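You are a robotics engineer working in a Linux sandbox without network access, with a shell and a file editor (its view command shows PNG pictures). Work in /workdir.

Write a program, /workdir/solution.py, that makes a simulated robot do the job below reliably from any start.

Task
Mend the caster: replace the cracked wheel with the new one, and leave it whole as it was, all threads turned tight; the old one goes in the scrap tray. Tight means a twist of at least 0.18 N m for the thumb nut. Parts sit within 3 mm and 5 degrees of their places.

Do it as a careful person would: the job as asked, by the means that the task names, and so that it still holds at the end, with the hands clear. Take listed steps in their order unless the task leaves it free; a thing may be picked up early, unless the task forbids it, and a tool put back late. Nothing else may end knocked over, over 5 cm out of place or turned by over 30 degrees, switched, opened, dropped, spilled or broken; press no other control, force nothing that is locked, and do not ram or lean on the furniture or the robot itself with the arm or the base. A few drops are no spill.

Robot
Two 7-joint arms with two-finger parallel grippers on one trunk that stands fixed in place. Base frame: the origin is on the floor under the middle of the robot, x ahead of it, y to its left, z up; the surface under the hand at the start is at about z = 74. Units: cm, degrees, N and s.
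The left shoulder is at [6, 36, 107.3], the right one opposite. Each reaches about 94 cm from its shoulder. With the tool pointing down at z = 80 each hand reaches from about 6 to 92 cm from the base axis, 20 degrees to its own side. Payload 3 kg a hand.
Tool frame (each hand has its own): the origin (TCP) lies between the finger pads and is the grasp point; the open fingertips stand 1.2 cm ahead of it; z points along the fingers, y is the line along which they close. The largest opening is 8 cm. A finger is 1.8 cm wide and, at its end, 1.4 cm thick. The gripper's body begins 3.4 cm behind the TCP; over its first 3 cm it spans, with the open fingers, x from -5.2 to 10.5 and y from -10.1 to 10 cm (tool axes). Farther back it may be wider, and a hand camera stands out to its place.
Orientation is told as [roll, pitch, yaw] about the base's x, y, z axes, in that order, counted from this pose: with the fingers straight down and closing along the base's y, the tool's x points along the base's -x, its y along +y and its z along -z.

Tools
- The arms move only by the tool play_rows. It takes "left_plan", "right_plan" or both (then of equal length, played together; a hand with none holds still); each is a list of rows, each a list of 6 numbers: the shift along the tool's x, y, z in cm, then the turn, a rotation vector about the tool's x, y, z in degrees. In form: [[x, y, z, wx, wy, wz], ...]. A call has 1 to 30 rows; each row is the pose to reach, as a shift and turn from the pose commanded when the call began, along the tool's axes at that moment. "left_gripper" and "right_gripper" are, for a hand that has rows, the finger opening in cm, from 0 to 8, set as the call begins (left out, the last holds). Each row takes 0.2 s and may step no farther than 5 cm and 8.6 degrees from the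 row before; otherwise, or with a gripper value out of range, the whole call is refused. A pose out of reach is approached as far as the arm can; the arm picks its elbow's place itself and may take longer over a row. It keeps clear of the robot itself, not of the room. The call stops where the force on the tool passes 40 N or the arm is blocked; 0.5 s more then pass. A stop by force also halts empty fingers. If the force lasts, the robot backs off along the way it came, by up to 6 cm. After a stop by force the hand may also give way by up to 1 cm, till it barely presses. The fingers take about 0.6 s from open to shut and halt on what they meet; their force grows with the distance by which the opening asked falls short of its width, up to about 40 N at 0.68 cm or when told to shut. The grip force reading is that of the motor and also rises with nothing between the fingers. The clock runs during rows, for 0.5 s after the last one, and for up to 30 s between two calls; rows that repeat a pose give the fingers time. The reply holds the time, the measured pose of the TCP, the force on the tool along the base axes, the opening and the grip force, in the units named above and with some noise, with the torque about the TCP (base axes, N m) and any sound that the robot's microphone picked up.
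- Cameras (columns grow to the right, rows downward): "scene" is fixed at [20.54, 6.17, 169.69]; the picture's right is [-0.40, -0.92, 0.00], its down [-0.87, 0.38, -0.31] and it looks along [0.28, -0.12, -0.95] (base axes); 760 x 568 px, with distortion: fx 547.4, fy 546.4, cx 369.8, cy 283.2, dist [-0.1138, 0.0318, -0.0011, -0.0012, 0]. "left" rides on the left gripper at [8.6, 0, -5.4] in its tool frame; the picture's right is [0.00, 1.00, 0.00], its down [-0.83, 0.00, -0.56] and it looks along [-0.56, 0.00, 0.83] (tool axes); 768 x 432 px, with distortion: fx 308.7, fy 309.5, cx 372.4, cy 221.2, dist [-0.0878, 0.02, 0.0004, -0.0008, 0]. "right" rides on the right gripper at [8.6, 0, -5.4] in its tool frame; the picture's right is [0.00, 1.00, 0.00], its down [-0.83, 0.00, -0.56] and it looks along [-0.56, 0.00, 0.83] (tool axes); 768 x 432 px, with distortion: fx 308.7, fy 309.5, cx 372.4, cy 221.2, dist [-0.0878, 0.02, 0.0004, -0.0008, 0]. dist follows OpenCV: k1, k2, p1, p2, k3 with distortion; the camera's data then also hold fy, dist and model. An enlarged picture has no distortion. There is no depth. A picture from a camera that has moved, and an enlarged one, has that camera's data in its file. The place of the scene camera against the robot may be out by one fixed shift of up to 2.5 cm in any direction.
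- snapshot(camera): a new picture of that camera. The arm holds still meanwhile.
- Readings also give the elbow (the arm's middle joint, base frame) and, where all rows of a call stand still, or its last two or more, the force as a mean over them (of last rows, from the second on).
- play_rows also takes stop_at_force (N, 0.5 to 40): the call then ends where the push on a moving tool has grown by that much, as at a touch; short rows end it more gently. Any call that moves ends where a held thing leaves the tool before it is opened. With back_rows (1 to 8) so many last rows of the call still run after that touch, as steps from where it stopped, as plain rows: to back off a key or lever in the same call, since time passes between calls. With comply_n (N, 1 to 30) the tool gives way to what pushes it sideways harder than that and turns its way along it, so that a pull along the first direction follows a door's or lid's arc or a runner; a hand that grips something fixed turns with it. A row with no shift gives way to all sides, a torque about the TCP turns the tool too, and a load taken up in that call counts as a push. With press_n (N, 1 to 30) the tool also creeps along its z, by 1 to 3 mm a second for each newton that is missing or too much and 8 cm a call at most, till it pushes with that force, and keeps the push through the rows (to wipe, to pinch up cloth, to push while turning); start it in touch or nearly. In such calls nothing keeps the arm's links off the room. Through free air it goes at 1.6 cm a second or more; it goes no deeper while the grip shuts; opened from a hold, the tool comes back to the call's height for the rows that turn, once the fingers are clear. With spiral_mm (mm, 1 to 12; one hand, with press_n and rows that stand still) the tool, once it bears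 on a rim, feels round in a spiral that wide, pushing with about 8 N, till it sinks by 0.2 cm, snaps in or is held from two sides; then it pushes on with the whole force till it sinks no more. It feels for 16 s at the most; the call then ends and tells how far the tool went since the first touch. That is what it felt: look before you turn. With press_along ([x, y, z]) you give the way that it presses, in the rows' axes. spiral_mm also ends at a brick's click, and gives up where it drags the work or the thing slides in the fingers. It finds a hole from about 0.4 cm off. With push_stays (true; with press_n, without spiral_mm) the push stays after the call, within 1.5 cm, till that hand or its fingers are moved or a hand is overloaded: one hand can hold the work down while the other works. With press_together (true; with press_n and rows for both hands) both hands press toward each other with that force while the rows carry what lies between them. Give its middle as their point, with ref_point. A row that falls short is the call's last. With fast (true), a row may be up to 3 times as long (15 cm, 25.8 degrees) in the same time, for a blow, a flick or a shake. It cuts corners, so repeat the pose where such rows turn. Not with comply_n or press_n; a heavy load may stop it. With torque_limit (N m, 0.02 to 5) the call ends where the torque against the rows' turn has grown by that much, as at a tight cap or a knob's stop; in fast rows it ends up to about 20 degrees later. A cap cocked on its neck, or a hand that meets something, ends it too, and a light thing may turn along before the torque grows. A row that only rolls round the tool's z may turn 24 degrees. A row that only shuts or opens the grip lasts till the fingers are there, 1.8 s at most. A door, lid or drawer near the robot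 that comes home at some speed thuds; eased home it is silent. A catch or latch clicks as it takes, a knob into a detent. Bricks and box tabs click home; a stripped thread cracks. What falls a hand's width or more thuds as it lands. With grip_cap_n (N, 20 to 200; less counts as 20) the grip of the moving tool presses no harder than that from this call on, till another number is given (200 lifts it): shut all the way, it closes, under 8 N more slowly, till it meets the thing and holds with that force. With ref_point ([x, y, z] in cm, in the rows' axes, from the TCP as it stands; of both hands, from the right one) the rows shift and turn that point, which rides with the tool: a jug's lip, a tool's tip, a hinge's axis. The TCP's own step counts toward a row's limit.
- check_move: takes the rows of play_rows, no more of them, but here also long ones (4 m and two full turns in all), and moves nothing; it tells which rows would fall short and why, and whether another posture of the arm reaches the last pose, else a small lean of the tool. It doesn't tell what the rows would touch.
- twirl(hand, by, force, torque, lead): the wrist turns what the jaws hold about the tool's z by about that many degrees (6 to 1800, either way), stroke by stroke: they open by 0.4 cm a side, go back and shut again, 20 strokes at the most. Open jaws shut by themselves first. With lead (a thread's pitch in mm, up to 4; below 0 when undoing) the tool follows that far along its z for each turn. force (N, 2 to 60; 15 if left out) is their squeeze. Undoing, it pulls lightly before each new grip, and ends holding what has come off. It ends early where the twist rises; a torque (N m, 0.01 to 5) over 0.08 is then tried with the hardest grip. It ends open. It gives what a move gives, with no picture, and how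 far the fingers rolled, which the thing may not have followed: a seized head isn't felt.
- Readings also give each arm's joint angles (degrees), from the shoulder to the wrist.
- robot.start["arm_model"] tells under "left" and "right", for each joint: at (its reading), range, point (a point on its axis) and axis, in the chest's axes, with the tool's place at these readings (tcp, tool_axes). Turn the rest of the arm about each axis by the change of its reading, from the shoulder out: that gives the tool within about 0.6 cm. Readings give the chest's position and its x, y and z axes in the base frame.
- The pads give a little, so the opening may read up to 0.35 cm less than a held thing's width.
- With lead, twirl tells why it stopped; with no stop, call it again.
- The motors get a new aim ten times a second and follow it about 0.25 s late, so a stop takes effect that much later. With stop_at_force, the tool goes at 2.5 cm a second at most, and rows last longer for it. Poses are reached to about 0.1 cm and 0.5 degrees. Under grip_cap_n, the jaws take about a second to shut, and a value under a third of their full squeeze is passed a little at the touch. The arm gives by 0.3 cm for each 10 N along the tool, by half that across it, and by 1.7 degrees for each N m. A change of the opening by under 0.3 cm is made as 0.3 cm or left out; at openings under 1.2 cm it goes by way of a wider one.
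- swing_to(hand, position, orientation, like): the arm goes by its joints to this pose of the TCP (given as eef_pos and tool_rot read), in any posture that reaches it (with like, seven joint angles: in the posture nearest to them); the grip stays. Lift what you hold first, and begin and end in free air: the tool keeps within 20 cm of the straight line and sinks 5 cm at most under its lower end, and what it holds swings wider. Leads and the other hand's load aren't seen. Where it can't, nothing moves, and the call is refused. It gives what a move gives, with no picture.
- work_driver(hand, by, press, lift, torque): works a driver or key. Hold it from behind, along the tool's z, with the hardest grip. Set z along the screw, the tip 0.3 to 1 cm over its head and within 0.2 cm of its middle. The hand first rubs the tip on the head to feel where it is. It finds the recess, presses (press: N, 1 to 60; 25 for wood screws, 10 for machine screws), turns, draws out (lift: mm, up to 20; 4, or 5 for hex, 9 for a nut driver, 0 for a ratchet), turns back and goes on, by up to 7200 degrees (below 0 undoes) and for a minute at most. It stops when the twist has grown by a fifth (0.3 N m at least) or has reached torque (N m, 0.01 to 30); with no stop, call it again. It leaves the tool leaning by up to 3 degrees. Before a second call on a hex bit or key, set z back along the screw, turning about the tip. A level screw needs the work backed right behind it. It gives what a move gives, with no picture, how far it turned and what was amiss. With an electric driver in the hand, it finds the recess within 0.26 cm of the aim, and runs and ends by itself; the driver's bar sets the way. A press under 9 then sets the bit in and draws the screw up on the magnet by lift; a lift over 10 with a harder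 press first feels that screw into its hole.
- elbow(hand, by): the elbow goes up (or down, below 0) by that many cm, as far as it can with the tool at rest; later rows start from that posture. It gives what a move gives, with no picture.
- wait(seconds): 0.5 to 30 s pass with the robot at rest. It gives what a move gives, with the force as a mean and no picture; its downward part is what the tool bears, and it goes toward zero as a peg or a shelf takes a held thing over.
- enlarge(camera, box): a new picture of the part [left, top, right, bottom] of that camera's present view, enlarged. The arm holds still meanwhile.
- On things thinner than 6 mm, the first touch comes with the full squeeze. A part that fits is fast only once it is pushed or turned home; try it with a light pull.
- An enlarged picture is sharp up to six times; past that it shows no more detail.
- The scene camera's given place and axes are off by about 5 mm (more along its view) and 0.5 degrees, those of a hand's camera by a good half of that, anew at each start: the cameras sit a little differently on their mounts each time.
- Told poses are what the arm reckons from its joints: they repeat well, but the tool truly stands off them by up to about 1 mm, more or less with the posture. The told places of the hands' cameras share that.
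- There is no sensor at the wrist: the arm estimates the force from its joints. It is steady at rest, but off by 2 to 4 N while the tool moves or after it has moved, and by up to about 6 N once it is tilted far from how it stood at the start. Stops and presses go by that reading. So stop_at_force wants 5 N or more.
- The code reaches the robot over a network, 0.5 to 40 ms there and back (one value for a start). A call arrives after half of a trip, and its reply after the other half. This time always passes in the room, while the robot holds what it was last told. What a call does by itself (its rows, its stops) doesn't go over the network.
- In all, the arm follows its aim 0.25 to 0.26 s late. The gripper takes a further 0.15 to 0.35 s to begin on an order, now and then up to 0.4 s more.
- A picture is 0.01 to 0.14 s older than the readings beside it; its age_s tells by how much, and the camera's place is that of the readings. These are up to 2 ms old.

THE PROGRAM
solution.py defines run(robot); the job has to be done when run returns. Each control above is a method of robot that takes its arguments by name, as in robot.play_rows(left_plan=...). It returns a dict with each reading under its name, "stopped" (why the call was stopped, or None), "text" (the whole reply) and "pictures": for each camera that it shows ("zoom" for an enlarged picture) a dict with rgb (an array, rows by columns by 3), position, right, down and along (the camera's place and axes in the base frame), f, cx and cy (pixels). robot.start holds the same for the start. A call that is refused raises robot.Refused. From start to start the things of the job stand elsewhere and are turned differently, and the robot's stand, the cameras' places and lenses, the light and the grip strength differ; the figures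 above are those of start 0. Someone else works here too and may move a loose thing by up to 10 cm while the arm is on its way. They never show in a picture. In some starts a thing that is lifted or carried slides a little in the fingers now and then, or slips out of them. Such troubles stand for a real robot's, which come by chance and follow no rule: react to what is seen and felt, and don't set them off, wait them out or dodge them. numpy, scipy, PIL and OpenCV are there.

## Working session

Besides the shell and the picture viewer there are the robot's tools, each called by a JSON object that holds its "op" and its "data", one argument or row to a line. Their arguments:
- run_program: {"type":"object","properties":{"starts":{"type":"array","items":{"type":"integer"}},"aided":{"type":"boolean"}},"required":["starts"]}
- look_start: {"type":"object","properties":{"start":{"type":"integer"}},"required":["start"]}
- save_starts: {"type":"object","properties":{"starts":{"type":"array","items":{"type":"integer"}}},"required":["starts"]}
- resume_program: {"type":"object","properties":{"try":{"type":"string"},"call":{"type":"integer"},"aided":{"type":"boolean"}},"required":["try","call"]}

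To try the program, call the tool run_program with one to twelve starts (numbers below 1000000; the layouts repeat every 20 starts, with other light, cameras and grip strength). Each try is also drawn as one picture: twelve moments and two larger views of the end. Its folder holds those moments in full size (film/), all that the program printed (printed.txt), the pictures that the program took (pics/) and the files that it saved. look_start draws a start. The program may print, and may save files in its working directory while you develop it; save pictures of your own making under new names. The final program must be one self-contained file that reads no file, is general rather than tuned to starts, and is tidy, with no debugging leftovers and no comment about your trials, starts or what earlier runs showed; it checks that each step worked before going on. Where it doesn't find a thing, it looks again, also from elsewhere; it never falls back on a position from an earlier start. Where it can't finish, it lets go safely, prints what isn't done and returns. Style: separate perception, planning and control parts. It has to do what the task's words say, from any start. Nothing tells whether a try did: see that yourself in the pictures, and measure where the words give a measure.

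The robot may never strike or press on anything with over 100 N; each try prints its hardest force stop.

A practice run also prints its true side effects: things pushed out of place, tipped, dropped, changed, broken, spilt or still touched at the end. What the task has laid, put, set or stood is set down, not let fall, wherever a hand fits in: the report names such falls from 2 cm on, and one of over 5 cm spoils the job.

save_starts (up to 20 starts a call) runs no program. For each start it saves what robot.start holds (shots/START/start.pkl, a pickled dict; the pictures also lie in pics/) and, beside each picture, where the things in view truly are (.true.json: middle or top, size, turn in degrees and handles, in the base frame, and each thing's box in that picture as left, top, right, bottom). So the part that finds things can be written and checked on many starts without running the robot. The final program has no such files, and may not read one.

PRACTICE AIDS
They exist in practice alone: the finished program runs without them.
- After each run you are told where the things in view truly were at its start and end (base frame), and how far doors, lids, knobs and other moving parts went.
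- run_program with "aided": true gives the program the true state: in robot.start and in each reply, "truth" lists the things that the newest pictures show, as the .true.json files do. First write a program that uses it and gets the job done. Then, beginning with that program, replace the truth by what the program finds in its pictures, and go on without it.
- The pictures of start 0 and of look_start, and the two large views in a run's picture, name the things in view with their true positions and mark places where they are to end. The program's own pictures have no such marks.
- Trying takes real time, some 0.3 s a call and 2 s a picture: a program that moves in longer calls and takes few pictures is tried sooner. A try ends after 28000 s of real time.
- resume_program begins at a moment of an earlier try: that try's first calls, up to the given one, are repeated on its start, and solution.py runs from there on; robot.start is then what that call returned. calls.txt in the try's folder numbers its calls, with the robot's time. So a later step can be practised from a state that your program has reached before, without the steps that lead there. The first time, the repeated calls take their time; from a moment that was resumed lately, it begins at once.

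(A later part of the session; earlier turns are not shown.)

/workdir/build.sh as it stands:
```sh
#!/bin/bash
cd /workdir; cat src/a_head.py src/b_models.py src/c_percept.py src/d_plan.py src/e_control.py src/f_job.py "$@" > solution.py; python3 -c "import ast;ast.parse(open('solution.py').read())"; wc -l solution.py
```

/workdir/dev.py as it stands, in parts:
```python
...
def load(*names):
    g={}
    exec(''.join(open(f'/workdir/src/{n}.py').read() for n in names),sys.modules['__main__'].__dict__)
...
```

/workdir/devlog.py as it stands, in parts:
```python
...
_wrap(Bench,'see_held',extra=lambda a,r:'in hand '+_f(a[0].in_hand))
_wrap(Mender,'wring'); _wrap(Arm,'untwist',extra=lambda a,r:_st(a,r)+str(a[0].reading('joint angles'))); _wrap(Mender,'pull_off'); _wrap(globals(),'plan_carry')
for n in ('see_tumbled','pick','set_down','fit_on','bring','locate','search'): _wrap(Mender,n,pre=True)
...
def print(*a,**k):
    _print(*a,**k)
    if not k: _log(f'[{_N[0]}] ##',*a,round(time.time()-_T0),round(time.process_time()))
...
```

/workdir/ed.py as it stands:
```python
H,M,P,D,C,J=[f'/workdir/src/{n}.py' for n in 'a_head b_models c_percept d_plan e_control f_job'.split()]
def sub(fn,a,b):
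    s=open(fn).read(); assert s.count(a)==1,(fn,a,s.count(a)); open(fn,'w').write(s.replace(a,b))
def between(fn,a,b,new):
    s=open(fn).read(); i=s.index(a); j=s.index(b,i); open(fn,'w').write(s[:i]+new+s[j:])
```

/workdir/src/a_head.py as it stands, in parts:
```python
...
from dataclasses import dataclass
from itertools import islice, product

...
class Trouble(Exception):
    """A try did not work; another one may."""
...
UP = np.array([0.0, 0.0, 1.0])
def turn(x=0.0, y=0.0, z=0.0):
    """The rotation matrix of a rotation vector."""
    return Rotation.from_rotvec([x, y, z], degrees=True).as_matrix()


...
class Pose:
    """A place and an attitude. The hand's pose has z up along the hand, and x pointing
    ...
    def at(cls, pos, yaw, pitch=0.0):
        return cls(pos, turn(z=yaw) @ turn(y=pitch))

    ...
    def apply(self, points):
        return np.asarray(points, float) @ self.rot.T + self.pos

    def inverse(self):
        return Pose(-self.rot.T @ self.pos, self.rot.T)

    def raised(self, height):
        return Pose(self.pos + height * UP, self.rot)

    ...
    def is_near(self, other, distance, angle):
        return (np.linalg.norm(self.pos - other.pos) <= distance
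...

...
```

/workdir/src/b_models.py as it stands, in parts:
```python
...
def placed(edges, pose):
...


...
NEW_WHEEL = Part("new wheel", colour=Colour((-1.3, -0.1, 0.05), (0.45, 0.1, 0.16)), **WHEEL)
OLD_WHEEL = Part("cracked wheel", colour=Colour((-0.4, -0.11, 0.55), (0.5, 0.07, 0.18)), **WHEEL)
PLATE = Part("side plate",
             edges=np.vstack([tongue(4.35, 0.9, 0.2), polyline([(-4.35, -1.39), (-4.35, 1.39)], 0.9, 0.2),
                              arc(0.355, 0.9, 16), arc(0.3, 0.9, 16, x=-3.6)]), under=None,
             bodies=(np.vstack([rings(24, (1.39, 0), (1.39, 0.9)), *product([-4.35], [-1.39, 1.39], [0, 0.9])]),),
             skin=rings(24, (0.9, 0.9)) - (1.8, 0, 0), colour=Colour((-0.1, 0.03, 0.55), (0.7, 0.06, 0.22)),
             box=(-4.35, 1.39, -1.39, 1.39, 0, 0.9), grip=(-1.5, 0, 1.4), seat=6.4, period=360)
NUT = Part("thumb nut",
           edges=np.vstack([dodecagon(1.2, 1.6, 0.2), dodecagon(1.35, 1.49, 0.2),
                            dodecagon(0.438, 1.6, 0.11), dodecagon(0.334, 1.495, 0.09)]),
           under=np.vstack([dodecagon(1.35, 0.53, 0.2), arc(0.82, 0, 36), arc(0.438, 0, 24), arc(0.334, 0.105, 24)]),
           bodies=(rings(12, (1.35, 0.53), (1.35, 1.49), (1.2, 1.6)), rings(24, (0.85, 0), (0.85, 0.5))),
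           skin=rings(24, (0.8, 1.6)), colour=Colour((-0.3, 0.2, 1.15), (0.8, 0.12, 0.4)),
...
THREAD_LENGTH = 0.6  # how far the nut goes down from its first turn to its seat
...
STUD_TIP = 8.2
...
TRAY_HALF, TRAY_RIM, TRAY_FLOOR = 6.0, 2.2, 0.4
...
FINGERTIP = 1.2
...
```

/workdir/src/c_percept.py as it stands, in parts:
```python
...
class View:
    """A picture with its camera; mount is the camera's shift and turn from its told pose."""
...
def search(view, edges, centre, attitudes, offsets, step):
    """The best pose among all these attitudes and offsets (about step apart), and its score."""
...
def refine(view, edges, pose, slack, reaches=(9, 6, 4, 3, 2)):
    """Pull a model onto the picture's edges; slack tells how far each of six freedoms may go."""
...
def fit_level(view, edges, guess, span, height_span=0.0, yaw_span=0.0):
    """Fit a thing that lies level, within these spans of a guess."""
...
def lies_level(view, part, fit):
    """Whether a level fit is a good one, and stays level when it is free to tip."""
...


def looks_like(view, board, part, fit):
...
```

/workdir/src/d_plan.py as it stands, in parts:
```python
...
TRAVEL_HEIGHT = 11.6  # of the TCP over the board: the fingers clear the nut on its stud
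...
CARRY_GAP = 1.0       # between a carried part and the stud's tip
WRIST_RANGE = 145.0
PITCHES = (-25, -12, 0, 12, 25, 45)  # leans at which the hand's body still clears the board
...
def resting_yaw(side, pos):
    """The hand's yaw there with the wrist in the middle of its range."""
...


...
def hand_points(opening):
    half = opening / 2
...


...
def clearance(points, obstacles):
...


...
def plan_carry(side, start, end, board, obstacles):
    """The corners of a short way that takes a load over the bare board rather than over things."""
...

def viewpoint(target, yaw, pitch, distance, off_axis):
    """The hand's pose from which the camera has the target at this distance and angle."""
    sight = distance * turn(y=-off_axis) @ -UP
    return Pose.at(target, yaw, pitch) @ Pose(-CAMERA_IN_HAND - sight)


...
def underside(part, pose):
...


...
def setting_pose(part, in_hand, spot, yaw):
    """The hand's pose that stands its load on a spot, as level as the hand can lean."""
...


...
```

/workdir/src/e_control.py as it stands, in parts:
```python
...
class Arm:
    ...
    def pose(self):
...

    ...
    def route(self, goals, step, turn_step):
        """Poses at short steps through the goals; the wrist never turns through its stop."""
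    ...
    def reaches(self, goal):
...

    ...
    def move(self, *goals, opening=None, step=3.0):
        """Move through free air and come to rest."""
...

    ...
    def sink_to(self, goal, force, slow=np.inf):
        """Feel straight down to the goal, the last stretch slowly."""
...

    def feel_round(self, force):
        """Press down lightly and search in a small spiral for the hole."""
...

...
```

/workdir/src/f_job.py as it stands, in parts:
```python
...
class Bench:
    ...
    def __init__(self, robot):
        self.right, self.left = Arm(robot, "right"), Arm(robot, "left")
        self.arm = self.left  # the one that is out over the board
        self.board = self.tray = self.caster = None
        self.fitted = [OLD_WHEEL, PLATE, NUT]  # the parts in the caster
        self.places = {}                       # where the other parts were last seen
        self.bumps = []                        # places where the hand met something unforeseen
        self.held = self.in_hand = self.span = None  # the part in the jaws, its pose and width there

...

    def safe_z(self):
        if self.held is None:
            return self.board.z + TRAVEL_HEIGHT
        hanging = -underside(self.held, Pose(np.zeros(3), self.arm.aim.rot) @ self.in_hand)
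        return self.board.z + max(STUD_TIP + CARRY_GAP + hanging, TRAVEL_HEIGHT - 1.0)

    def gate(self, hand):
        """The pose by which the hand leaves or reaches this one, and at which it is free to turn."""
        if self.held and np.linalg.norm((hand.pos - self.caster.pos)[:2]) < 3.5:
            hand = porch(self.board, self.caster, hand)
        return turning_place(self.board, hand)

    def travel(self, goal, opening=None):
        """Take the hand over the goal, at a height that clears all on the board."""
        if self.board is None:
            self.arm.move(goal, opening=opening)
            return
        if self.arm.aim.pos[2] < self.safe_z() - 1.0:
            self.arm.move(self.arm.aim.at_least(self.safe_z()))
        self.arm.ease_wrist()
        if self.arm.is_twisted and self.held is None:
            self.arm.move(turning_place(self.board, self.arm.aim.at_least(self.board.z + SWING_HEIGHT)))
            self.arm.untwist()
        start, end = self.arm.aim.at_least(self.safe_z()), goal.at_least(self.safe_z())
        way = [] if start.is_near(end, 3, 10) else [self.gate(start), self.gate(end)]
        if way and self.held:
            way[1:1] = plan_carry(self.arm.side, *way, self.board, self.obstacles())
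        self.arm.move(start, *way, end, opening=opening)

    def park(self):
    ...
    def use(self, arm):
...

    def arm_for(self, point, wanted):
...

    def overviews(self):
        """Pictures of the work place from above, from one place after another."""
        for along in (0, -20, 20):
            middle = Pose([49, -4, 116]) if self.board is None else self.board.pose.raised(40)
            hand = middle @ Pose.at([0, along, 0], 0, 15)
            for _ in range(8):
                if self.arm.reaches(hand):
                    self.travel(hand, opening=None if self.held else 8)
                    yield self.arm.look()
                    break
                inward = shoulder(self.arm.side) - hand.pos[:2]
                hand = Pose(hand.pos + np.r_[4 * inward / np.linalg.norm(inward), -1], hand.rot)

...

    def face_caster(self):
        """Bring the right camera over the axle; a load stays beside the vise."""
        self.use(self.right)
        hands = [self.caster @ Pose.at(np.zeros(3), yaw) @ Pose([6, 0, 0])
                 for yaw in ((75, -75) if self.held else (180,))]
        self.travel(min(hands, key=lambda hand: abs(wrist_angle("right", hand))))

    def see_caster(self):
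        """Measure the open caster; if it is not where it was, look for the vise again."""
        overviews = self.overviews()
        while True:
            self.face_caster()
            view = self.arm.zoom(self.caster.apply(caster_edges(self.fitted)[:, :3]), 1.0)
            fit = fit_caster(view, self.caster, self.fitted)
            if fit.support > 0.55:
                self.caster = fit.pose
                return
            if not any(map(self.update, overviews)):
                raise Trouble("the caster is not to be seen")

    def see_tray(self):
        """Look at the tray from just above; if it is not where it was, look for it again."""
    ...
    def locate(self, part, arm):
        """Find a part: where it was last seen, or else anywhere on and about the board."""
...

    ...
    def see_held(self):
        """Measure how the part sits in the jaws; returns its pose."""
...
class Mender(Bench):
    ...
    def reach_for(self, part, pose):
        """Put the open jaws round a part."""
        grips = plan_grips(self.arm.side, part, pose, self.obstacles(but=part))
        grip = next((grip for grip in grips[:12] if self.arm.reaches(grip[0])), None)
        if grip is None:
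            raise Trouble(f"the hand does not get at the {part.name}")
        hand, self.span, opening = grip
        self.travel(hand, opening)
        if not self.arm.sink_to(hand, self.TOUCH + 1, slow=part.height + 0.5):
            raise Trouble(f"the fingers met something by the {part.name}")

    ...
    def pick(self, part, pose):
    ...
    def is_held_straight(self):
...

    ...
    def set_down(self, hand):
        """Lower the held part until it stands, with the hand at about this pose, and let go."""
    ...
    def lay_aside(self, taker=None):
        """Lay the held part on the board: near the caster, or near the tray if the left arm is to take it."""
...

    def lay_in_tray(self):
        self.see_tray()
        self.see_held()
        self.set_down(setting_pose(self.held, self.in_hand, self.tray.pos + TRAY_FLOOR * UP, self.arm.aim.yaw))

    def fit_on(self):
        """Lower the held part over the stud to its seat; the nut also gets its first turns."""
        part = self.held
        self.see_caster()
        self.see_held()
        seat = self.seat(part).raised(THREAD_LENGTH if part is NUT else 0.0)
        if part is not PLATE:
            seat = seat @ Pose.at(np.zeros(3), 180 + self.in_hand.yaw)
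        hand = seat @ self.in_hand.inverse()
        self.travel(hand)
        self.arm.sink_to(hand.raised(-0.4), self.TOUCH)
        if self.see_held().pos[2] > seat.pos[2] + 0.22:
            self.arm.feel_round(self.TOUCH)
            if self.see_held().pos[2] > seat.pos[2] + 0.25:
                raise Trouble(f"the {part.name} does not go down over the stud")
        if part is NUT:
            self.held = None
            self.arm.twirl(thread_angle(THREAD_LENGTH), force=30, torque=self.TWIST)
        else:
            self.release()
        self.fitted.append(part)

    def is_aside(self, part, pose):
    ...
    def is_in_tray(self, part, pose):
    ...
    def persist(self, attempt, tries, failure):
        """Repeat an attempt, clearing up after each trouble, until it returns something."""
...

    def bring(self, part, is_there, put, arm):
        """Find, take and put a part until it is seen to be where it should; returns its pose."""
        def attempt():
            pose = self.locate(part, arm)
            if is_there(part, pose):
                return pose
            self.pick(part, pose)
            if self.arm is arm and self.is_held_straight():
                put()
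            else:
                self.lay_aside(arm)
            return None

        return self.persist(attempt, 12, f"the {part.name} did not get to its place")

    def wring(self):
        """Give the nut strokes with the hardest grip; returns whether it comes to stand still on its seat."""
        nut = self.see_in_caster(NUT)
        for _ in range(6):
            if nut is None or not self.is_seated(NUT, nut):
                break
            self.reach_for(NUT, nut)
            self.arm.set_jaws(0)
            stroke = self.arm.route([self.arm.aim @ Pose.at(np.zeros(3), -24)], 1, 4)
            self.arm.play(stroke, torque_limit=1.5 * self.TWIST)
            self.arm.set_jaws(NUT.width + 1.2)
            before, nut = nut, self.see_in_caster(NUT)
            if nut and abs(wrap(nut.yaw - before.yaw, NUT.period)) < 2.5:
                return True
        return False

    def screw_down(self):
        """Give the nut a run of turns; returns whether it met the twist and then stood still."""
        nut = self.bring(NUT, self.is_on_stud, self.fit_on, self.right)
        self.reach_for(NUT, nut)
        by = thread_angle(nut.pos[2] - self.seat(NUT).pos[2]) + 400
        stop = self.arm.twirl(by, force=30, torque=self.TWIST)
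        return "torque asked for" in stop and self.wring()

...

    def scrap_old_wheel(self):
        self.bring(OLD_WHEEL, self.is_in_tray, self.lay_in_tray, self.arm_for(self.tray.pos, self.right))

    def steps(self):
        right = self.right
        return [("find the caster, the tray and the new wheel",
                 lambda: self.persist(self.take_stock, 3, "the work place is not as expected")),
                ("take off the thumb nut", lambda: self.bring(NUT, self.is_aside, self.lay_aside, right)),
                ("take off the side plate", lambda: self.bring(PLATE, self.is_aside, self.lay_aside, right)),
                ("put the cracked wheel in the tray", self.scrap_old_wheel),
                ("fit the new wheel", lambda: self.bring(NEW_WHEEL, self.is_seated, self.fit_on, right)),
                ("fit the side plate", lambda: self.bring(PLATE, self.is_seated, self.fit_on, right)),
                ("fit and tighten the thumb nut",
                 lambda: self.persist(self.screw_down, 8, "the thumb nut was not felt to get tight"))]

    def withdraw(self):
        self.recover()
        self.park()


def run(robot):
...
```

```bash
cd /workdir; cut -c1-230 runs/040_start126/log.txt
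```

```text
[1] ## [('thumb nut', [76.2, -20.7, 75.7], -31.0, 180)] 409 1
[1] > bring thumb nut is_aside lay_aside
[1] > locate thumb nut right
[3]     looks_like V2 thumb nut Fit(P([75.92 -9.12 82.02] y-47.0 t0.0) s0.31) -> False [-0.85  0.05  0.59]
[3] > search thumb nut right
[10]     find_tray V3 -> P([65.88 24.88 75.03] y0.0 t0.0) 
[10]     find_vise V3 -> [71.88 -2.45 75.03] 
[11]     fit_vise V4 [71.88 -2.45 75.03] -> Fit(P([75.88 -9.13 75.03] y-46.8 t0.0) s0.78) 
[11]     find_spots V3 thumb nut -> [[ 75.75 -20.5   75.03]] 
[14]     looks_like V5 thumb nut Fit(P([ 75.13 -20.58  76.2 ] y2.0 t0.0) s0.53) -> False [-0.9   0.27  1.34]
[17]     looks_like V6 thumb nut Fit(P([ 76.2  -20.6   74.68] y-1.3 t0.0) s0.58) -> False [-0.4   0.21  1.2 ]
[19]     looks_like V7 thumb nut Fit(P([75.98 -9.16 82.16] y-46.1 t0.0) s0.32) -> False [-0.93  0.06  0.6 ]
[19] > see_tumbled thumb nut [ 75.75 -20.5   75.03] right
[38]     find_lumps [V8, V9, V10, V11, V12, V13] thumb nut [ 75.75 -20.5   75.03] -> [[ 76.25 -20.5   76.03]] 
[38]     looks_like V8 thumb nut Fit(P([ 76.19 -20.59  76.67] y-148.6 t179.2) s0.89) -> True [-0.83  0.31  1.33]
[38]     looks_like V8 thumb nut Fit(P([ 76.19 -20.6   76.67] y-157.3 t179.1) s0.90) -> True [-0.91  0.29  1.32]
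[38]     looks_like V8 thumb nut Fit(P([ 76.19 -20.59  76.67] y-143.2 t178.7) s0.90) -> True [-0.91  0.29  1.32]
[38]     looks_like V8 thumb nut Fit(P([ 76.19 -20.59  76.67] y-143.5 t179.0) s0.89) -> True [-0.85  0.3   1.33]
[38]     looks_like V8 thumb nut Fit(P([ 76.19 -20.59  76.67] y-82.3 t178.7) s0.90) -> True [-0.91  0.29  1.32]
[38]     looks_like V8 thumb nut Fit(P([ 76.18 -20.59  76.68] y-143.3 t178.6) s0.90) -> True [-0.9   0.29  1.33]
[38]     looks_like V8 thumb nut Fit(P([ 76.19 -20.6   76.67] y-119.7 t179.0) s0.90) -> True [-0.88  0.3   1.33]
[38]     looks_like V8 thumb nut Fit(P([ 76.18 -20.59  76.68] y-69.8 t179.1) s0.90) -> True [-0.86  0.29  1.34]
[38]     find_tumbled [V8, V9, V10, V11, V12, V13] thumb nut [ 75.75 -20.5   75.03] -> P([ 76.19 -20.59  76.67] y-143.2 t178.7) 
[38] > pick thumb nut P([ 76.19 -20.59  76.67] y-143.2 t178.7)
[43]     sink_to right P([ 76.2  -20.61  76.91] y47.1 t25.0) 9.00 -> True | at P([ 76.18 -20.59  76.91] y47.0 t25.0) F[-2.0, 0.1, -0.2] w4.58 g0.0 None  
[44]     set_jaws right 0 -> None | at P([ 76.21 -20.62  76.9 ] y47.0 t25.0) F[-1.5, -0.2, -0.9] w0.0 g27.0 None  
[44] ## Trouble: the jaws missed the thumb nut. 481 7
[45]     set_jaws right 3.80 -> None | at P([ 76.21 -20.62  76.91] y47.0 t25.0) F[-1.3, 0.0, -1.0] w3.79 g0.1 None  
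[47]     lift  -> True | at P([ 76.13 -20.64  86.66] y47.0 t25.0) F[-0.6, -2.7, 1.2] w3.79 g0.0 None  
[47] > locate thumb nut right
[50]     looks_like V14 thumb nut Fit(P([ 75.77 -19.14  72.98] y-122.4 t0.0) s0.00) -> False [-0.06  0.    0.  ]
[53]     looks_like V15 thumb nut Fit(P([ 76.77 -21.52  73.43] y-150.1 t0.0) s0.01) -> False [-0.08 -0.    0.02]
[53] > search thumb nut right
[59]     find_tray V16 -> P([65.88 24.88 75.03] y0.0 t0.0) 
[59]     find_vise V16 -> [71.88 -2.45 75.03] 
[60]     fit_vise V17 [71.88 -2.45 75.03] -> Fit(P([75.88 -9.12 75.03] y-46.9 t0.0) s0.78) 
[60]     find_spots V16 thumb nut -> [[ 83.5  -24.75  75.03]] 
[63]     looks_like V18 thumb nut Fit(P([ 83.09 -24.8   76.2 ] y-10.3 t0.0) s0.53) -> False [-0.69  0.25  1.3 ]
[66]     looks_like V19 thumb nut Fit(P([ 84.16 -24.81  74.71] y20.9 t0.0) s0.60) -> False [-0.4   0.2   1.19]
[68]     looks_like V20 thumb nut Fit(P([75.96 -9.2  82.24] y-57.0 t0.0) s0.33) -> False [-0.87  0.05  0.59]
[68] > see_tumbled thumb nut [ 83.5  -24.75  75.03] right
[82]     find_lumps [V21, V22, V23, V24] thumb nut [ 83.5  -24.75  75.03] -> [[ 84.   -24.75  76.03], [ 86.   -23.75  74.03], [ 82.5  -25.75  78.53]] 
[82]     looks_like V21 thumb nut Fit(P([ 84.13 -24.8   76.68] y-177.0 t178.9) s0.87) -> True [-0.96  0.31  1.35]
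[82]     looks_like V21 thumb nut Fit(P([ 84.14 -24.8   76.68] y133.9 t178.6) s0.84) -> True [-0.96  0.31  1.33]
[82]     looks_like V21 thumb nut Fit(P([ 84.14 -24.8   76.67] y130.3 t179.1) s0.85) -> True [-0.97  0.31  1.34]
[82]     looks_like V21 thumb nut Fit(P([ 84.17 -24.82  74.66] y19.3 t3.6) s0.75) -> True [-0.85  0.3   1.39]
[82]     looks_like V21 thumb nut Fit(P([ 84.16 -24.81  74.66] y16.5 t3.1) s0.73) -> True [-0.85  0.3   1.36]
[82]     looks_like V21 thumb nut Fit(P([ 84.14 -24.79  74.66] y3.0 t2.2) s0.72) -> True [-0.85  0.3   1.36]
[82]     looks_like V21 thumb nut Fit(P([ 84.21 -24.82  74.66] y-159.9 t6.0) s0.73) -> True [-0.86  0.31  1.39]
[82]     looks_like V21 thumb nut Fit(P([ 84.23 -24.83  74.67] y171.4 t7.1) s0.74) -> True [-0.86  0.31  1.38]
[82]     looks_like V21 thumb nut Fit(P([ 84.14 -24.8   76.67] y-157.9 t179.1) s0.87) -> True [-0.98  0.31  1.36]
[82]     looks_like V21 thumb nut Fit(P([ 84.13 -24.8   76.67] y-142.1 t178.9) s0.88) -> True [-0.97  0.31  1.36]
[82]     looks_like V21 thumb nut Fit(P([ 84.14 -24.8   76.67] y153.5 t179.0) s0.85) -> True [-0.97  0.3   1.35]
[82]     looks_like V21 thumb nut Fit(P([ 84.15 -24.8   76.67] y-144.7 t178.8) s0.86) -> True [-0.96  0.3   1.34]
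[82]     looks_like V21 thumb nut Fit(P([ 84.14 -24.8   76.67] y179.3 t179.1) s0.87) -> True [-0.95  0.3   1.38]
[82]     looks_like V21 thumb nut Fit(P([ 84.14 -24.8   76.67] y-179.9 t178.9) s0.85) -> True [-0.97  0.3   1.34]
[82]     looks_like V21 thumb nut Fit(P([ 84.13 -24.8   76.68] y-163.5 t178.9) s0.87) -> True [-0.97  0.31  1.35]
[82]     looks_like V21 thumb nut Fit(P([ 84.21 -24.81  74.66] y-139.2 t5.6) s0.71) -> True [-0.86  0.31  1.39]
[82]     find_tumbled [V21, V22, V23, V24] thumb nut [ 83.5  -24.75  75.03] -> P([ 84.13 -24.8   76.67] y-142.1 t178.9) 
[82] > pick thumb nut P([ 84.13 -24.8   76.67] y-142.1 t178.9)
[86]     sink_to right P([ 84.14 -24.82  76.92] y64.1 t25.0) 9.00 -> True | at P([ 84.17 -24.86  76.94] y63.8 t25.0) F[-2.4, -0.9, 2.7] w4.56 g0.1 None  
[87]     set_jaws right 0 -> None | at P([ 84.17 -24.85  76.96] y63.9 t25.0) F[-2.1, -1.2, 2.7] w2.49 g38.0 None  
[89]     lift  -> True | at P([ 84.14 -24.83  86.14] y63.9 t25.0) F[-0.8, -1.7, 0.7] w2.49 g37.9 None  
[90] > set_down P([ 67.16 -19.98  76.88] y178.1 t45.0)
[90]     plan_carry right P([ 84.14 -24.82  86.12] y64.1 t25.0) P([ 67.16 -19.98  86.12] y178.1 t45.0) -> [P([ 81.66 -23.01  86.12] y119.4 t0.0)] 
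[94]     sink_to right P([ 67.16 -19.98  76.08] y178.1 t45.0) 7.00 -> False | at P([ 67.14 -20.01  76.87] y178.1 t45.2) F[-1.9, -4.1, -0.1] w2.49 g37.5 stopped in row 15 (right hand): the force on the tool changed by as mu  
[95]     set_jaws right 3.80 -> None | at P([ 67.14 -20.01  76.87] y178.1 t45.2) F[-1.6, -3.8, -0.2] w3.79 g0.0 None  
[97]     lift  -> True | at P([ 67.22 -20.03  86.62] y178.1 t45.2) F[-3.1, -2.4, 1.2] w3.79 g0.0 None  
[97] > locate thumb nut right
[101]     untwist right -> None | at P([ 67.14 -20.03  97.04] y59.8 t0.1) F[-1.1, -3.4, 0.9] w3.79 g0.0 None  [6.4, 20.5, 9.0, 106.5, -4.0, 53.3, -42.6]
[103]     looks_like V25 thumb nut Fit(P([ 67.29 -19.64  76.02] y-101.0 t0.0) s0.34) -> False [-0.74  0.26  1.24]
[106]     looks_like V26 thumb nut Fit(P([ 68.13 -21.04  76.19] y-89.6 t0.0) s0.27) -> False [-0.84  0.24  0.86]
[106] > search thumb nut right
[112]     find_tray V27 -> P([65.88 24.88 75.03] y0.0 t0.0) 
[112]     find_vise V27 -> [71.87 -2.45 75.03] 
[113]     fit_vise V28 [71.87 -2.45 75.03] -> Fit(P([75.88 -9.12 75.03] y-46.9 t0.0) s0.79) 
[113]     find_spots V27 thumb nut -> [[ 67.75 -19.75  75.03]] 
[116]     looks_like V29 thumb nut Fit(P([ 67.53 -19.73  75.63] y3.5 t0.0) s0.40) -> False [-0.87  0.3   1.31]
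[119]     looks_like V30 thumb nut Fit(P([ 67.76 -20.47  75.61] y23.1 t0.0) s0.23) -> False [-0.64  0.24  1.24]
[121]     looks_like V31 thumb nut Fit(P([75.94 -9.09 81.67] y-39.0 t0.0) s0.32) -> False [-0.96  0.07  0.63]
[121] > see_tumbled thumb nut [ 67.75 -19.75  75.03] right
[140]     find_lumps [V32, V33, V34, V35, V36, V37] thumb nut [ 67.75 -19.75  75.03] -> [[ 67.75 -19.75  77.03]] 
[140]     looks_like V32 thumb nut Fit(P([ 67.   -19.64  76.32] y5.5 t89.9) s0.74) -> True [-0.67  0.2   1.09]
[140]     looks_like V32 thumb nut Fit(P([ 67.   -19.64  76.31] y35.2 t89.6) s0.75) -> True [-0.68  0.21  1.09]
[140]     looks_like V32 thumb nut Fit(P([ 66.99 -19.64  76.32] y7.2 t89.9) s0.75) -> True [-0.68  0.21  1.09]
[140]     looks_like V32 thumb nut Fit(P([ 67.01 -19.63  76.31] y8.1 t88.6) s0.74) -> True [-0.66  0.19  1.01]
[140]     looks_like V32 thumb nut Fit(P([ 67.01 -19.62  76.32] y12.5 t89.2) s0.74) -> True [-0.64  0.2   1.  ]
[140]     looks_like V32 thumb nut Fit(P([ 67.01 -19.64  76.31] y4.6 t88.8) s0.74) -> True [-0.64  0.19  1.03]
[140]     looks_like V32 thumb nut Fit(P([ 66.99 -19.63  76.32] y-3.8 t90.2) s0.79) -> True [-0.67  0.21  1.07]
[140]     looks_like V32 thumb nut Fit(P([ 66.99 -19.61  76.32] y12.9 t90.1) s0.77) -> True [-0.66  0.2   1.05]
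[140]     find_tumbled [V32, V33, V34, V35, V36, V37] thumb nut [ 67.75 -19.75  75.03] -> P([ 66.99 -19.63  76.32] y-3.8 t90.2) 
[140] > pick thumb nut P([ 66.99 -19.63  76.32] y-3.8 t90.2)
[144]     sink_to right P([ 67.79 -19.64  76.83] y178.9 t25.0) 9.00 -> True | at P([ 67.76 -19.64  76.86] y178.9 t24.9) F[-0.7, -1.6, 1.0] w4.58 g0.0 None  
[145]     set_jaws right 0 -> None | at P([ 67.76 -19.64  76.86] y178.9 t24.9) F[-0.4, -1.6, 1.3] w2.61 g38.1 None  
[147]     lift  -> True | at P([ 67.8  -19.6   86.13] y178.9 t24.9) F[0.7, -0.6, -2.2] w2.61 g38.1 None  
[148] > set_down P([ 67.63 -20.04  76.51] y178.1 t45.0)
[148]     plan_carry right P([ 67.79 -19.64  86.13] y178.9 t25.0) P([ 67.63 -20.04  86.13] y178.1 t45.0) -> [] 
[151]     sink_to right P([ 67.63 -20.04  75.71] y178.1 t45.0) 7.00 -> False | at P([ 67.63 -20.01  76.4 ] y177.8 t44.8) F[-1.9, -1.6, 0.8] w2.61 g37.8 stopped in row 15 (right hand): the force on the tool changed by as mu  
[152]     set_jaws right 3.80 -> None | at P([ 67.63 -20.01  76.4 ] y177.8 t44.8) F[-2.0, -1.4, 1.3] w3.81 g0.0 None  
[154]     lift  -> True | at P([ 67.59 -19.97  86.62] y177.9 t44.8) F[-0.7, -2.6, 1.2] w3.81 g0.0 None  
[154] > locate thumb nut right
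[158]     untwist right -> None | at P([ 67.64 -20.02  97.06] y59.3 t0.1) F[-3.1, -0.7, 1.5] w3.81 g0.0 None  [20.9, 21.2, -7.0, 105.2, 3.3, 53.9, -46.9]
[160]     looks_like V38 thumb nut Fit(P([ 67.98 -19.92  74.92] y-1.3 t0.0) s0.74) -> True [-0.86  0.27  1.34]
[161] ## [ 67.98 -19.92  74.92] 1.2074182697257333e-06 [('thumb nut', [68.0, -20.0, 75.7], 89.0, 0)] 737 26
```

```bash
cd /workdir && cat > t15.py <<'E'
import sys,re,glob; from dev import *; from vv import views as VV, pic
load('a_head','b_models','c_percept','d_plan')
flipped=placed(NUT.under_edges,Pose(NUT.height*UP,turn(x=180)))
for d in sys.argv[1:]:
    V=VV(d); out=[]
    for l in open(d+'/log.txt'):
        m=re.search(r'looks_like V(\d+) thumb nut Fit\(P\(\[(.*?)\] y(\S+) t0.0\) s([\d.]+)\)',l)
        if not m or float(m[4])<0.48: continue
        pos=np.array(m[2].split(),float)
        if pos[2]>77: continue
        q=V[int(m[1])]; v=View(pic(q),q['mount'])
        f=fit_level(v,flipped,Pose([*pos[:2],75.03]),1.5,0.6,15)
        out.append(f'V{m[1]} up {m[4]} z{pos[2]:.2f} / down {f.support:.2f} z{f.pose.pos[2]:.2f}')
    print(d[-12:],' | '.join(out),flush=True)
E
timeout 500 python3 t15.py runs/040* runs/038_start126 runs/038_start12[127] runs/038_start13* runs/037* runs/039* runs/026*
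```

```text
040_start126 V5 up 0.53 z76.20 / down 0.62 z74.83 | V6 up 0.58 z74.68 / down 0.88 z75.00 | V18 up 0.53 z76.20 / down 0.71 z75.04 | V19 up 0.60 z74.71 / down 0.88 z75.00 | V38 up 0.74 z74.92 / down 0.47 z74.68
038_start126 V21 up 0.50 z76.20 / down 0.75 z74.99 | V22 up 0.58 z74.65 / down 0.87 z74.94 | V34 up 0.54 z76.18 / down 0.72 z74.99 | V35 up 0.53 z74.69 / down 0.86 z74.95 | V48 up 0.50 z76.20 / down 0.73 z75.08 | V49 up 0.55 z74.69 / down 0.86 z74.96
038_start121 V18 up 0.76 z74.93 / down 0.44 z75.02 | V39 up 0.74 z74.93 / down 0.48 z75.38
038_start122 V19 up 0.78 z74.93 / down 0.53 z75.45 | V41 up 0.79 z74.93 / down 0.54 z75.28
038_start127 V19 up 0.75 z74.91 / down 0.46 z75.31 | V40 up 0.74 z74.92 / down 0.56 z74.95
038_start134 V19 up 0.76 z74.90 / down 0.58 z74.68 | V50 up 0.79 z74.93 / down 0.53 z74.89
038_start138 V18 up 0.78 z75.02 / down 0.50 z73.47 | V40 up 0.79 z75.03 / down 0.53 z74.87 | V44 up 0.79 z75.06 / down 0.43 z73.46
037_start100 V18 up 0.78 z74.91 / down 0.42 z75.82 | V76 up 0.76 z74.88 / down 0.53 z73.14 | V81 up 0.76 z74.94 / down 0.56 z75.93
037_start101 
037_start104 V19 up 0.78 z74.95 / down 0.53 z73.92 | V103 up 0.76 z74.98 / down 0.47 z74.81 | V108 up 0.82 z74.99 / down 0.47 z75.45 | V109 up 0.78 z74.98 / down 0.45 z75.47
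037_start107 V18 up 0.78 z74.94 / down 0.47 z73.81 | V68 up 0.77 z74.94 / down 0.51 z75.35
039_start101 V18 up 0.73 z74.96 / down 0.49 z75.57 | V46 up 0.77 z74.99 / down 0.55 z75.22 | V50 up 0.76 z75.01 / down 0.47 z73.82
039_start126 V18 up 0.78 z74.97 / down 0.51 z75.33 | V59 up 0.78 z74.96 / down 0.57 z74.88
/026_start82 V18 up 0.76 z74.91 / down 0.49 z74.87 | V50 up 0.77 z74.90 / down 0.47 z75.26
/026_start83 V18 up 0.76 z74.98 / down 0.48 z75.04 | V39 up 0.78 z74.97 / down 0.50 z74.68
/026_start86 V18 up 0.76 z75.00 / down 0.53 z75.86 | V54 up 0.76 z75.01 / down 0.53 z75.12
/026_start92 V18 up 0.76 z74.87 / down 0.50 z75.40 | V40 up 0.79 z74.90 / down 0.49 z76.60
/026_start94 V19 up 0.76 z74.98 / down 0.50 z75.55 | V54 up 0.78 z74.95 / down 0.57 z75.12
/026_start95 V18 up 0.79 z74.93 / down 0.51 z74.49 | V40 up 0.76 z74.96 / down 0.47 z75.69
```

```bash
cd /workdir && python3 - <<'E'
from ed import *
between(P,'def lies_level(','def looks_like(','''def lies_level(view, part, fit):
    """Whether a level fit is a good one, beats that of the part upside down, and stays level when free to tip."""
    if part.under is not None:
        flipped = placed(part.under, Pose(part.height * UP, turn(x=180)))
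        if fit_level(view, flipped, fit.pose, 1.5, 0.6, part.period / 2).support > fit.support:
            return False
    tipped = refine(view, part.edges, fit.pose, (1, 1, 1, 20, 20, 0), reaches=(12, 9, 6, 4, 3))
    return fit.support > 0.68 and tipped.pose.tilt < 5


''')
E
ls runs/039_start126; grep -l "Trouble" runs/*/printed.txt | wc -l; grep -h "Trouble" runs/0[23]*/printed.txt | cut -c1-70 | sed 's/row [0-9]*//' | sort | uniq -c | sort -rn; grep -n "!!.*left the tool" -B2 runs/0[23]*/log.txt | grep -E "!!" | sed 's/stopped in row.*one//' | cut -c1-120
```

```text
calls.txt
film
film.png
joints.txt
log.txt
pics
printed.txt
solution.py
states.pkl
views.pkl
31
     19 Trouble: dropped on purpose.
     11 Trouble: the right arm stopped: out of reach.
     11 Trouble: the hand does not get at the side plate.
     11 Trouble: the hand does not get at the new wheel.
      8 Trouble: the right arm stopped: stopped in  (right hand): the arm
      5 Trouble: the right arm stopped: stopped in  (right hand): the hel
      5 Trouble: the jaws missed the side plate.
      4 Trouble: the thumb nut did not come up with the hand.
      4 Trouble: the side plate did not come up with the hand.
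      3 Trouble: the new wheel did not come up with the hand.
      2 Trouble: the right arm stopped: stopped in  (right hand): the he
      2 Trouble: the jaws missed the thumb nut.
      2 Trouble: the jaws missed the new wheel.
      1 Trouble: the thumb nut slipped out of the jaws.
      1 Trouble: the side plate slipped out of the jaws.
      1 Trouble: the fingers met something by the new wheel.
      1 Trouble: the cracked wheel sits askew in the jaws.
      1 Trouble: the cracked wheel did not come up with the hand.
      1 <run_path>.Trouble: the side plate met something on its way down
      1     raise Trouble(f"the {part.name} met something on its way down")
runs/021_start43/log.txt:80:[138] !!  ['heard: thud'] [52.28, -19.04, 85.68]
runs/021_start44/log.txt:124:[181] !!  [] [52.59, -26.97, 80.55]
runs/021_start55/log.txt:127:[181] !!  [] [70.63, -21.54, 82.26]
runs/021_start56/log.txt:33:[77] !!  [] [47.42, -8.59, 85.78]
runs/025_start64/log.txt:35:[77] !!  [] [54.11, -24.27, 85.74]
runs/026_start82/log.txt:46:[95] !!  [] [53.05, -3.61, 85.04]
runs/026_start82/log.txt:116:[169] !!  [] [54.1, -19.53, 81.67]
runs/034_start101/log.txt:134:[202] !!  [] [31.11, -1.28, 78.05]
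runs/034_start101/log.txt:150:[220] !!  [] [30.96, -1.04, 77.56]
runs/037_start101/log.txt:34:[80] !!  ['heard: thud'] [43.64, -7.66, 85.94]
runs/037_start104/log.txt:159:[311] !!  [] [53.73, -35.07, 86.09]
runs/037_start104/log.txt:235:[403] !!  [] [61.12, -21.83, 86.0]
runs/037_start107/log.txt:33:[78] !!  [] [39.78, -18.46, 78.59]
runs/037_start107/log.txt:209:[295] !!  [] [39.34, -13.99, 78.65]
runs/038_start126/log.txt:32:[75] !!  [] [76.37, -16.05, 85.67]
runs/038_start138/log.txt:132:[188] !!  [] [54.13, -23.97, 79.14]
runs/039_start101/log.txt:64:[112] !!  [] [45.23, -5.48, 83.04]
runs/039_start101/log.txt:167:[232] !!  [] [48.87, -17.31, 80.04]
runs/039_start126/log.txt:118:[202] !!  [] [71.06, -19.91, 81.67]
runs/039_start126/log.txt:143:[229] !!  [] [74.86, -12.35, 85.69]
runs/039_start126/log.txt:161:[255] !!  [] [72.78, -21.33, 79.34]
```

```bash
cd /workdir && rm -rf src_v4 && cp -r src src_v4 && python3 - <<'E'
from ed import *
sub(H,'import islice, product','import islice, product, takewhile')
sub(D,'''WRIST_RANGE =''','''LOW_CARRY = 4.8       # of a carried part over the board, where there is room: the hand's body still clears the stud
WRIST_RANGE =''')
sub(D,'''def viewpoint(''','''def keep_low(poses, z, points, obstacles):
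    """The same way, but down at this height from where the rest of it leaves room for these points of the hand."""
    low = [Pose([*pose.pos[:2], z], pose.rot) for pose in poses]
    first = len(low) - len(list(takewhile(lambda pose: clearance(pose.apply(points), obstacles) > 1.2, low[::-1])))
    return poses[:first + 1] + low[first:]


def viewpoint(''')
between(J,'''    def safe_z(self):''','''    def gate(self''','''    def carry_z(self, height):
        """The TCP's z with the load so far over the board."""
        return self.board.z + height + max(-underside(self.held, Pose(np.zeros(3), self.arm.aim.rot) @ self.in_hand),
                                           FINGERTIP)

    def safe_z(self):
        return self.carry_z(STUD_TIP + CARRY_GAP) if self.held else self.board.z + TRAVEL_HEIGHT

''')
sub(J,'''        if way and self.held:
            way[1:1] = plan_carry(self.arm.side, *way, self.board, self.obstacles())
        self.arm.move(start, *way, end, opening=opening)
''','''        self.arm.move(*(self.carrying(start, *way, end) if way and self.held else (start, *way, end)), opening=opening)

    def carrying(self, start, leaving, arriving, end):
        """The way for a load: round the things on the board, and low towards its end."""
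        obstacles = self.obstacles()
        corners = plan_carry(self.arm.side, leaving, arriving, self.board, obstacles)
        poses = self.arm.route([start, leaving, *corners, arriving, end], 2.8, 7.2)
        bulk = np.vstack([hand_points(self.span + 2.0), 1.4 * self.in_hand.apply(self.held.hull)])
        return keep_low(poses, self.carry_z(LOW_CARRY), bulk, obstacles)
''')
sub(J,'self.travel(hand, opening=None if self.held else 8)','self.travel(hand, opening=8)')
between(J,'''    def face_caster(self):''','''    def see_caster(self):''','''    def face_caster(self):
        """Bring the right camera over the axle."""
        self.use(self.right)
        self.travel(self.caster @ Pose.at([-6, 0, 0], 180))

''')
sub(J,'''        grip = next((grip for grip in grips[:12] if self.arm.reaches(grip[0])), None)
''','''        grips.sort(key=lambda grip: sum(grip[0].is_near(hand, 0.8, 25) for hand in self.blocked))
        grip = next((grip for grip in grips[:12] if self.arm.reaches(grip[0])), None)
''')
sub(J,'''            raise Trouble(f"the fingers met something''','''            self.blocked += [hand, hand @ Pose.at(np.zeros(3), 180)]
            raise Trouble(f"the fingers met something''')
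sub(J,'''        self.bumps = []                        # places where the hand met something unforeseen
''','''        self.bumps = []                        # places where a load met something unforeseen
        self.blocked = []                      # grips on the way to which the fingers did
''')
between(J,'''    def lay_in_tray(self):''','''        if part is NUT:
            self.held = None''','''    def lay_in_tray(self):
        yaw = resting_yaw(self.arm.side, self.tray.pos)
        self.set_down(setting_pose(self.held, self.in_hand, self.tray.pos + TRAY_FLOOR * UP, yaw))

    def fitting_pose(self):
        """The hand's pose with the held part on its seat, or the nut on the start of its thread."""
        seat = self.seat(self.held).raised(THREAD_LENGTH if self.held is NUT else 0.0)
        if self.held is not PLATE:
            seat = seat @ Pose.at(np.zeros(3), 180 + self.in_hand.yaw)
        return seat @ self.in_hand.inverse()

    def gap_to_seat(self):
        return self.see_held().pos[2] - (self.fitting_pose() @ self.in_hand).pos[2]

    def fit_on(self):
        """Lower the held part over the stud to its seat; the nut also gets its first turns."""
        part = self.held
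        self.travel(self.fitting_pose())
        self.see_held()
        self.travel(self.fitting_pose())
        if self.arm.sink_to(self.fitting_pose().raised(-0.8), self.TOUCH):
            raise Trouble(f"the {part.name} met no seat")
        if self.gap_to_seat() > 0.22:
            self.arm.feel_round(self.TOUCH)
            if self.gap_to_seat() > 0.25:
                raise Trouble(f"the {part.name} does not go down over the stud")
''')
between(J,'''    def bring(self''','''    def wring(self):''','''    def bring(self, part, is_there, put, arm, look=None):
        """Find, take and put a part until it is seen to be where it should; returns its pose.
        The arm that puts it first has a look at where it goes."""
        def attempt():
            pose = self.locate(part, arm)
            if is_there(part, pose):
                return pose
            if look and self.arm is arm:
                look()
            self.pick(part, pose)
            if self.arm is arm and self.is_held_straight():
                put()
            else:
                self.lay_aside(arm)
            return None

        return self.persist(attempt, 12, f"the {part.name} did not get to its place")

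    def take_off(self, part):
        self.bring(part, self.is_aside, self.lay_aside, self.right)

    def fit(self, part, is_there):
        def look():
            if part not in self.fitted:
                self.see_caster()

        return self.bring(part, is_there, self.fit_on, self.right, look)

''')
sub(J,'nut = self.bring(NUT, self.is_on_stud, self.fit_on, self.right)','nut = self.fit(NUT, self.is_on_stud)')
between(J,'''    def scrap_old_wheel(self):''','''    def withdraw(self):''','''    def scrap_old_wheel(self):
        """Put the old wheel in the tray; returns whether it is seen there."""
        arm = self.arm_for(self.tray.pos, self.right)
        pose = self.bring(OLD_WHEEL, self.is_in_tray, self.lay_in_tray, arm, self.see_tray)
        self.see_tray()
        return self.is_in_tray(OLD_WHEEL, pose)

    def steps(self):
        return [("find the caster, the tray and the new wheel",
                 lambda: self.persist(self.take_stock, 3, "the work place is not as expected")),
                ("take off the thumb nut", lambda: self.take_off(NUT)),
                ("take off the side plate", lambda: self.take_off(PLATE)),
                ("put the cracked wheel in the tray",
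                 lambda: self.persist(self.scrap_old_wheel, 3, "the cracked wheel was not seen in the tray")),
                ("fit the new wheel", lambda: self.fit(NEW_WHEEL, self.is_seated)),
                ("fit the side plate", lambda: self.fit(PLATE, self.is_seated)),
                ("fit and tighten the thumb nut",
                 lambda: self.persist(self.screw_down, 8, "the thumb nut was not felt to get tight"))]

''')
E
grep -n "sink_to.*8.00 ->" runs/03[89]*/log.txt | cut -c1-200 | head -24; sed -n '/def travel/,/def park/p' src/f_job.py
```

```text
runs/038_start121/log.txt:93:[144]     sink_to right P([45.33 -5.42 80.38] y56.4 t0.6) 8.00 -> False | at P([45.42 -5.41 80.78] y56.8 t0.9) F[-0.5, -1.8, 0.6] w4.62 g33.4 stopped in row 16 (right hand
runs/038_start121/log.txt:116:[167]     sink_to right P([46.06 -4.35 82.54] y56.1 t0.8) 8.00 -> False | at P([46.13 -4.35 82.82] y56.1 t0.7) F[0.1, -1.4, 0.8] w2.76 g33.2 stopped in row 2 (right hand)
runs/038_start121/log.txt:139:[189]     sink_to right P([45.16 -5.68 83.87] y56.4 t0.6) 8.00 -> False | at P([45.19 -5.73 84.27] y56.2 t1.1) F[-0.9, 0.0, -0.7] w2.63 g32.8 stopped in row 11 (right han
runs/038_start122/log.txt:96:[149]     sink_to right P([52.38 -5.2  80.48] y71.7 t0.5) 8.00 -> False | at P([52.46 -5.16 80.89] y71.6 t0.7) F[0.4, 2.6, 0.4] w4.56 g42.1 stopped in row 15 (right hand):
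runs/038_start122/log.txt:119:[171]     sink_to right P([52.77 -4.02 82.51] y72.2 t0.7) 8.00 -> False | at P([52.78 -4.1  84.65] y72.4 t0.9) F[0.2, 0.3, -0.2] w2.7 g42.4 stopped in row 9 (right hand):
runs/038_start122/log.txt:145:[196]     sink_to right P([52.44 -5.2  83.83] y72.2 t0.4) 8.00 -> False | at P([52.44 -5.16 84.25] y72.2 t0.1) F[2.2, 0.7, -0.6] w2.54 g42.1 stopped in row 12 (right hand
runs/038_start127/log.txt:96:[150]     sink_to right P([34.85 -5.97 80.2 ] y33.7 t0.2) 8.00 -> False | at P([34.91 -5.95 80.61] y33.9 t0.1) F[-0.2, -0.5, -1.1] w4.61 g34.8 stopped in row 15 (right han
runs/038_start127/log.txt:119:[173]     sink_to right P([35.86 -5.28 82.42] y34.0 t1.0) 8.00 -> False | at P([35.93 -5.22 82.79] y34.0 t1.0) F[0.0, 1.9, 1.3] w2.74 g35.2 stopped in row 20 (right hand)
runs/038_start127/log.txt:142:[195]     sink_to right P([34.71 -6.04 83.87] y34.0 t0.7) 8.00 -> False | at P([34.71 -6.06 84.29] y34.1 t0.6) F[0.8, -0.1, 0.0] w2.52 g35.4 stopped in row 11 (right hand
runs/038_start134/log.txt:109:[189]     sink_to right P([68.25 -4.89 80.39] y75.7 t0.4) 8.00 -> False | at P([68.29 -4.97 82.74] y75.8 t0.3) F[-0.7, -0.6, 1.6] w4.6 g41.9 stopped in row 4 (right hand)
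runs/038_start134/log.txt:135:[213]     sink_to right P([68.58 -3.46 82.43] y75.9 t0.7) 8.00 -> False | at P([68.62 -3.45 83.98] y76.0 t0.8) F[-0.2, -1.2, 1.7] w2.73 g42.1 stopped in row 16 (right han
runs/038_start134/log.txt:161:[237]     sink_to right P([68.29 -4.78 83.87] y75.3 t0.3) 8.00 -> False | at P([68.32 -4.71 84.57] y75.2 t0.5) F[-0.3, 0.3, 1.7] w2.52 g42.0 stopped in row 12 (right hand
runs/038_start138/log.txt:92:[147]     sink_to right P([ 56.63 -11.78  80.54] y143.7 t0.2) 8.00 -> False | at P([ 56.61 -11.72  82.97] y143.8 t0.3) F[0.3, 0.5, -0.7] w4.51 g33.9 stopped in row 20 (rig
runs/038_start138/log.txt:118:[173]     sink_to right P([ 55.46 -10.91  82.63] y142.9 t0.4) 8.00 -> False | at P([ 55.41 -10.97  82.95] y142.9 t0.5) F[0.4, -1.4, -1.1] w2.69 g33.8 stopped in row 20 (r
runs/038_start138/log.txt:157:[214]     sink_to right P([ 56.7  -11.86  84.45] y143.0 t0.2) 8.00 -> False | at P([ 56.68 -11.94  84.85] y142.7 t0.1) F[1.2, -0.5, -0.3] w2.52 g33.7 stopped in row 11 (r
runs/039_start101/log.txt:103:[154]     sink_to right P([45.17 -5.48 80.56] y56.3 t0.4) 8.00 -> True | at P([45.23 -5.54 80.95] y56.1 t0.5) F[1.0, -3.7, 7.7] w4.62 g31.1 None  
runs/039_start101/log.txt:153:[218]     sink_to right P([46.04 -4.2  82.57] y55.3 t0.7) 8.00 -> True | at P([46.11 -4.27 82.94] y55.6 t0.5) F[-1.7, -1.9, 8.1] w2.73 g31.0 None  
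runs/039_start101/log.txt:192:[257]     sink_to right P([45.24 -5.36 83.99] y56.2 t0.4) 8.00 -> False | at P([45.28 -5.37 84.67] y56.4 t0.3) F[-1.1, 0.9, 0.2] w2.64 g30.6 stopped in row 11 (right hand
runs/039_start126/log.txt:104:[187]     sink_to right P([75.84 -8.9  80.44] y132.9 t0.3) 8.00 -> False | at P([75.83 -8.95 80.81] y133.0 t0.2) F[-2.7, -3.4, 2.2] w4.46 g38.2 stopped in row 15 (right h
runs/039_start126/log.txt:180:[275]     sink_to right P([74.84 -7.87 82.48] y133.5 t1.1) 8.00 -> True | at P([74.82 -7.89 82.86] y133.6 t1.1) F[-4.3, -2.2, 7.2] w2.71 g37.3 None  
runs/039_start126/log.txt:203:[298]     sink_to right P([75.83 -8.87 83.96] y133.4 t0.8) 8.00 -> False | at P([75.83 -8.95 84.37] y133.1 t0.6) F[-2.1, -1.9, 2.4] w2.52 g37.7 stopped in row 12 (right h
    def travel(self, goal, opening=None):
        """Take the hand over the goal, at a height that clears all on the board."""
        if self.board is None:
            self.arm.move(goal, opening=opening)
            return
        if self.arm.aim.pos[2] < self.safe_z() - 1.0:
            self.arm.move(self.arm.aim.at_least(self.safe_z()))
        self.arm.ease_wrist()
        if self.arm.is_twisted and self.held is None:
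            self.arm.move(turning_place(self.board, self.arm.aim.at_least(self.board.z + SWING_HEIGHT)))
            self.arm.untwist()
        start, end = self.arm.aim.at_least(self.safe_z()), goal.at_least(self.safe_z())
        way = [] if start.is_near(end, 3, 10) else [self.gate(start), self.gate(end)]
        self.arm.move(*(self.carrying(start, *way, end) if way and self.held else (start, *way, end)), opening=opening)

    def carrying(self, start, leaving, arriving, end):
        """The way for a load: round the things on the board, and low towards its end."""
        obstacles = self.obstacles()
        corners = plan_carry(self.arm.side, leaving, arriving, self.board, obstacles)
        poses = self.arm.route([start, leaving, *corners, arriving, end], 2.8, 7.2)
        bulk = np.vstack([hand_points(self.span + 2.0), 1.4 * self.in_hand.apply(self.held.hull)])
        return keep_low(poses, self.carry_z(LOW_CARRY), bulk, obstacles)

    def park(self):
```

```bash
cd /workdir && python3 - <<'E'
from ed import *
between(J,'''        if self.arm.sink_to(self.fitting_pose()''','''        if part is NUT:
            self.held = None''','''        self.arm.sink_to(self.fitting_pose().raised(-0.55), self.TOUCH)
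        gap = self.gap_to_seat()
        if gap > 0.22:
            self.arm.feel_round(self.TOUCH)
            gap = self.gap_to_seat()
        if not -0.35 < gap < 0.25:
            raise Trouble(f"the {part.name} does not find its seat")
''')
E
sed -i "s/_wrap(Mender,'wring');/_wrap(Mender,'wring'); _wrap(Mender,'gap_to_seat'); _wrap(globals(),'keep_low',extra=lambda a,r:str([round(float(p.pos[2]),1) for p in r]));/" devlog.py
./build.sh devlog.py
```

```text
1636 solution.py
```

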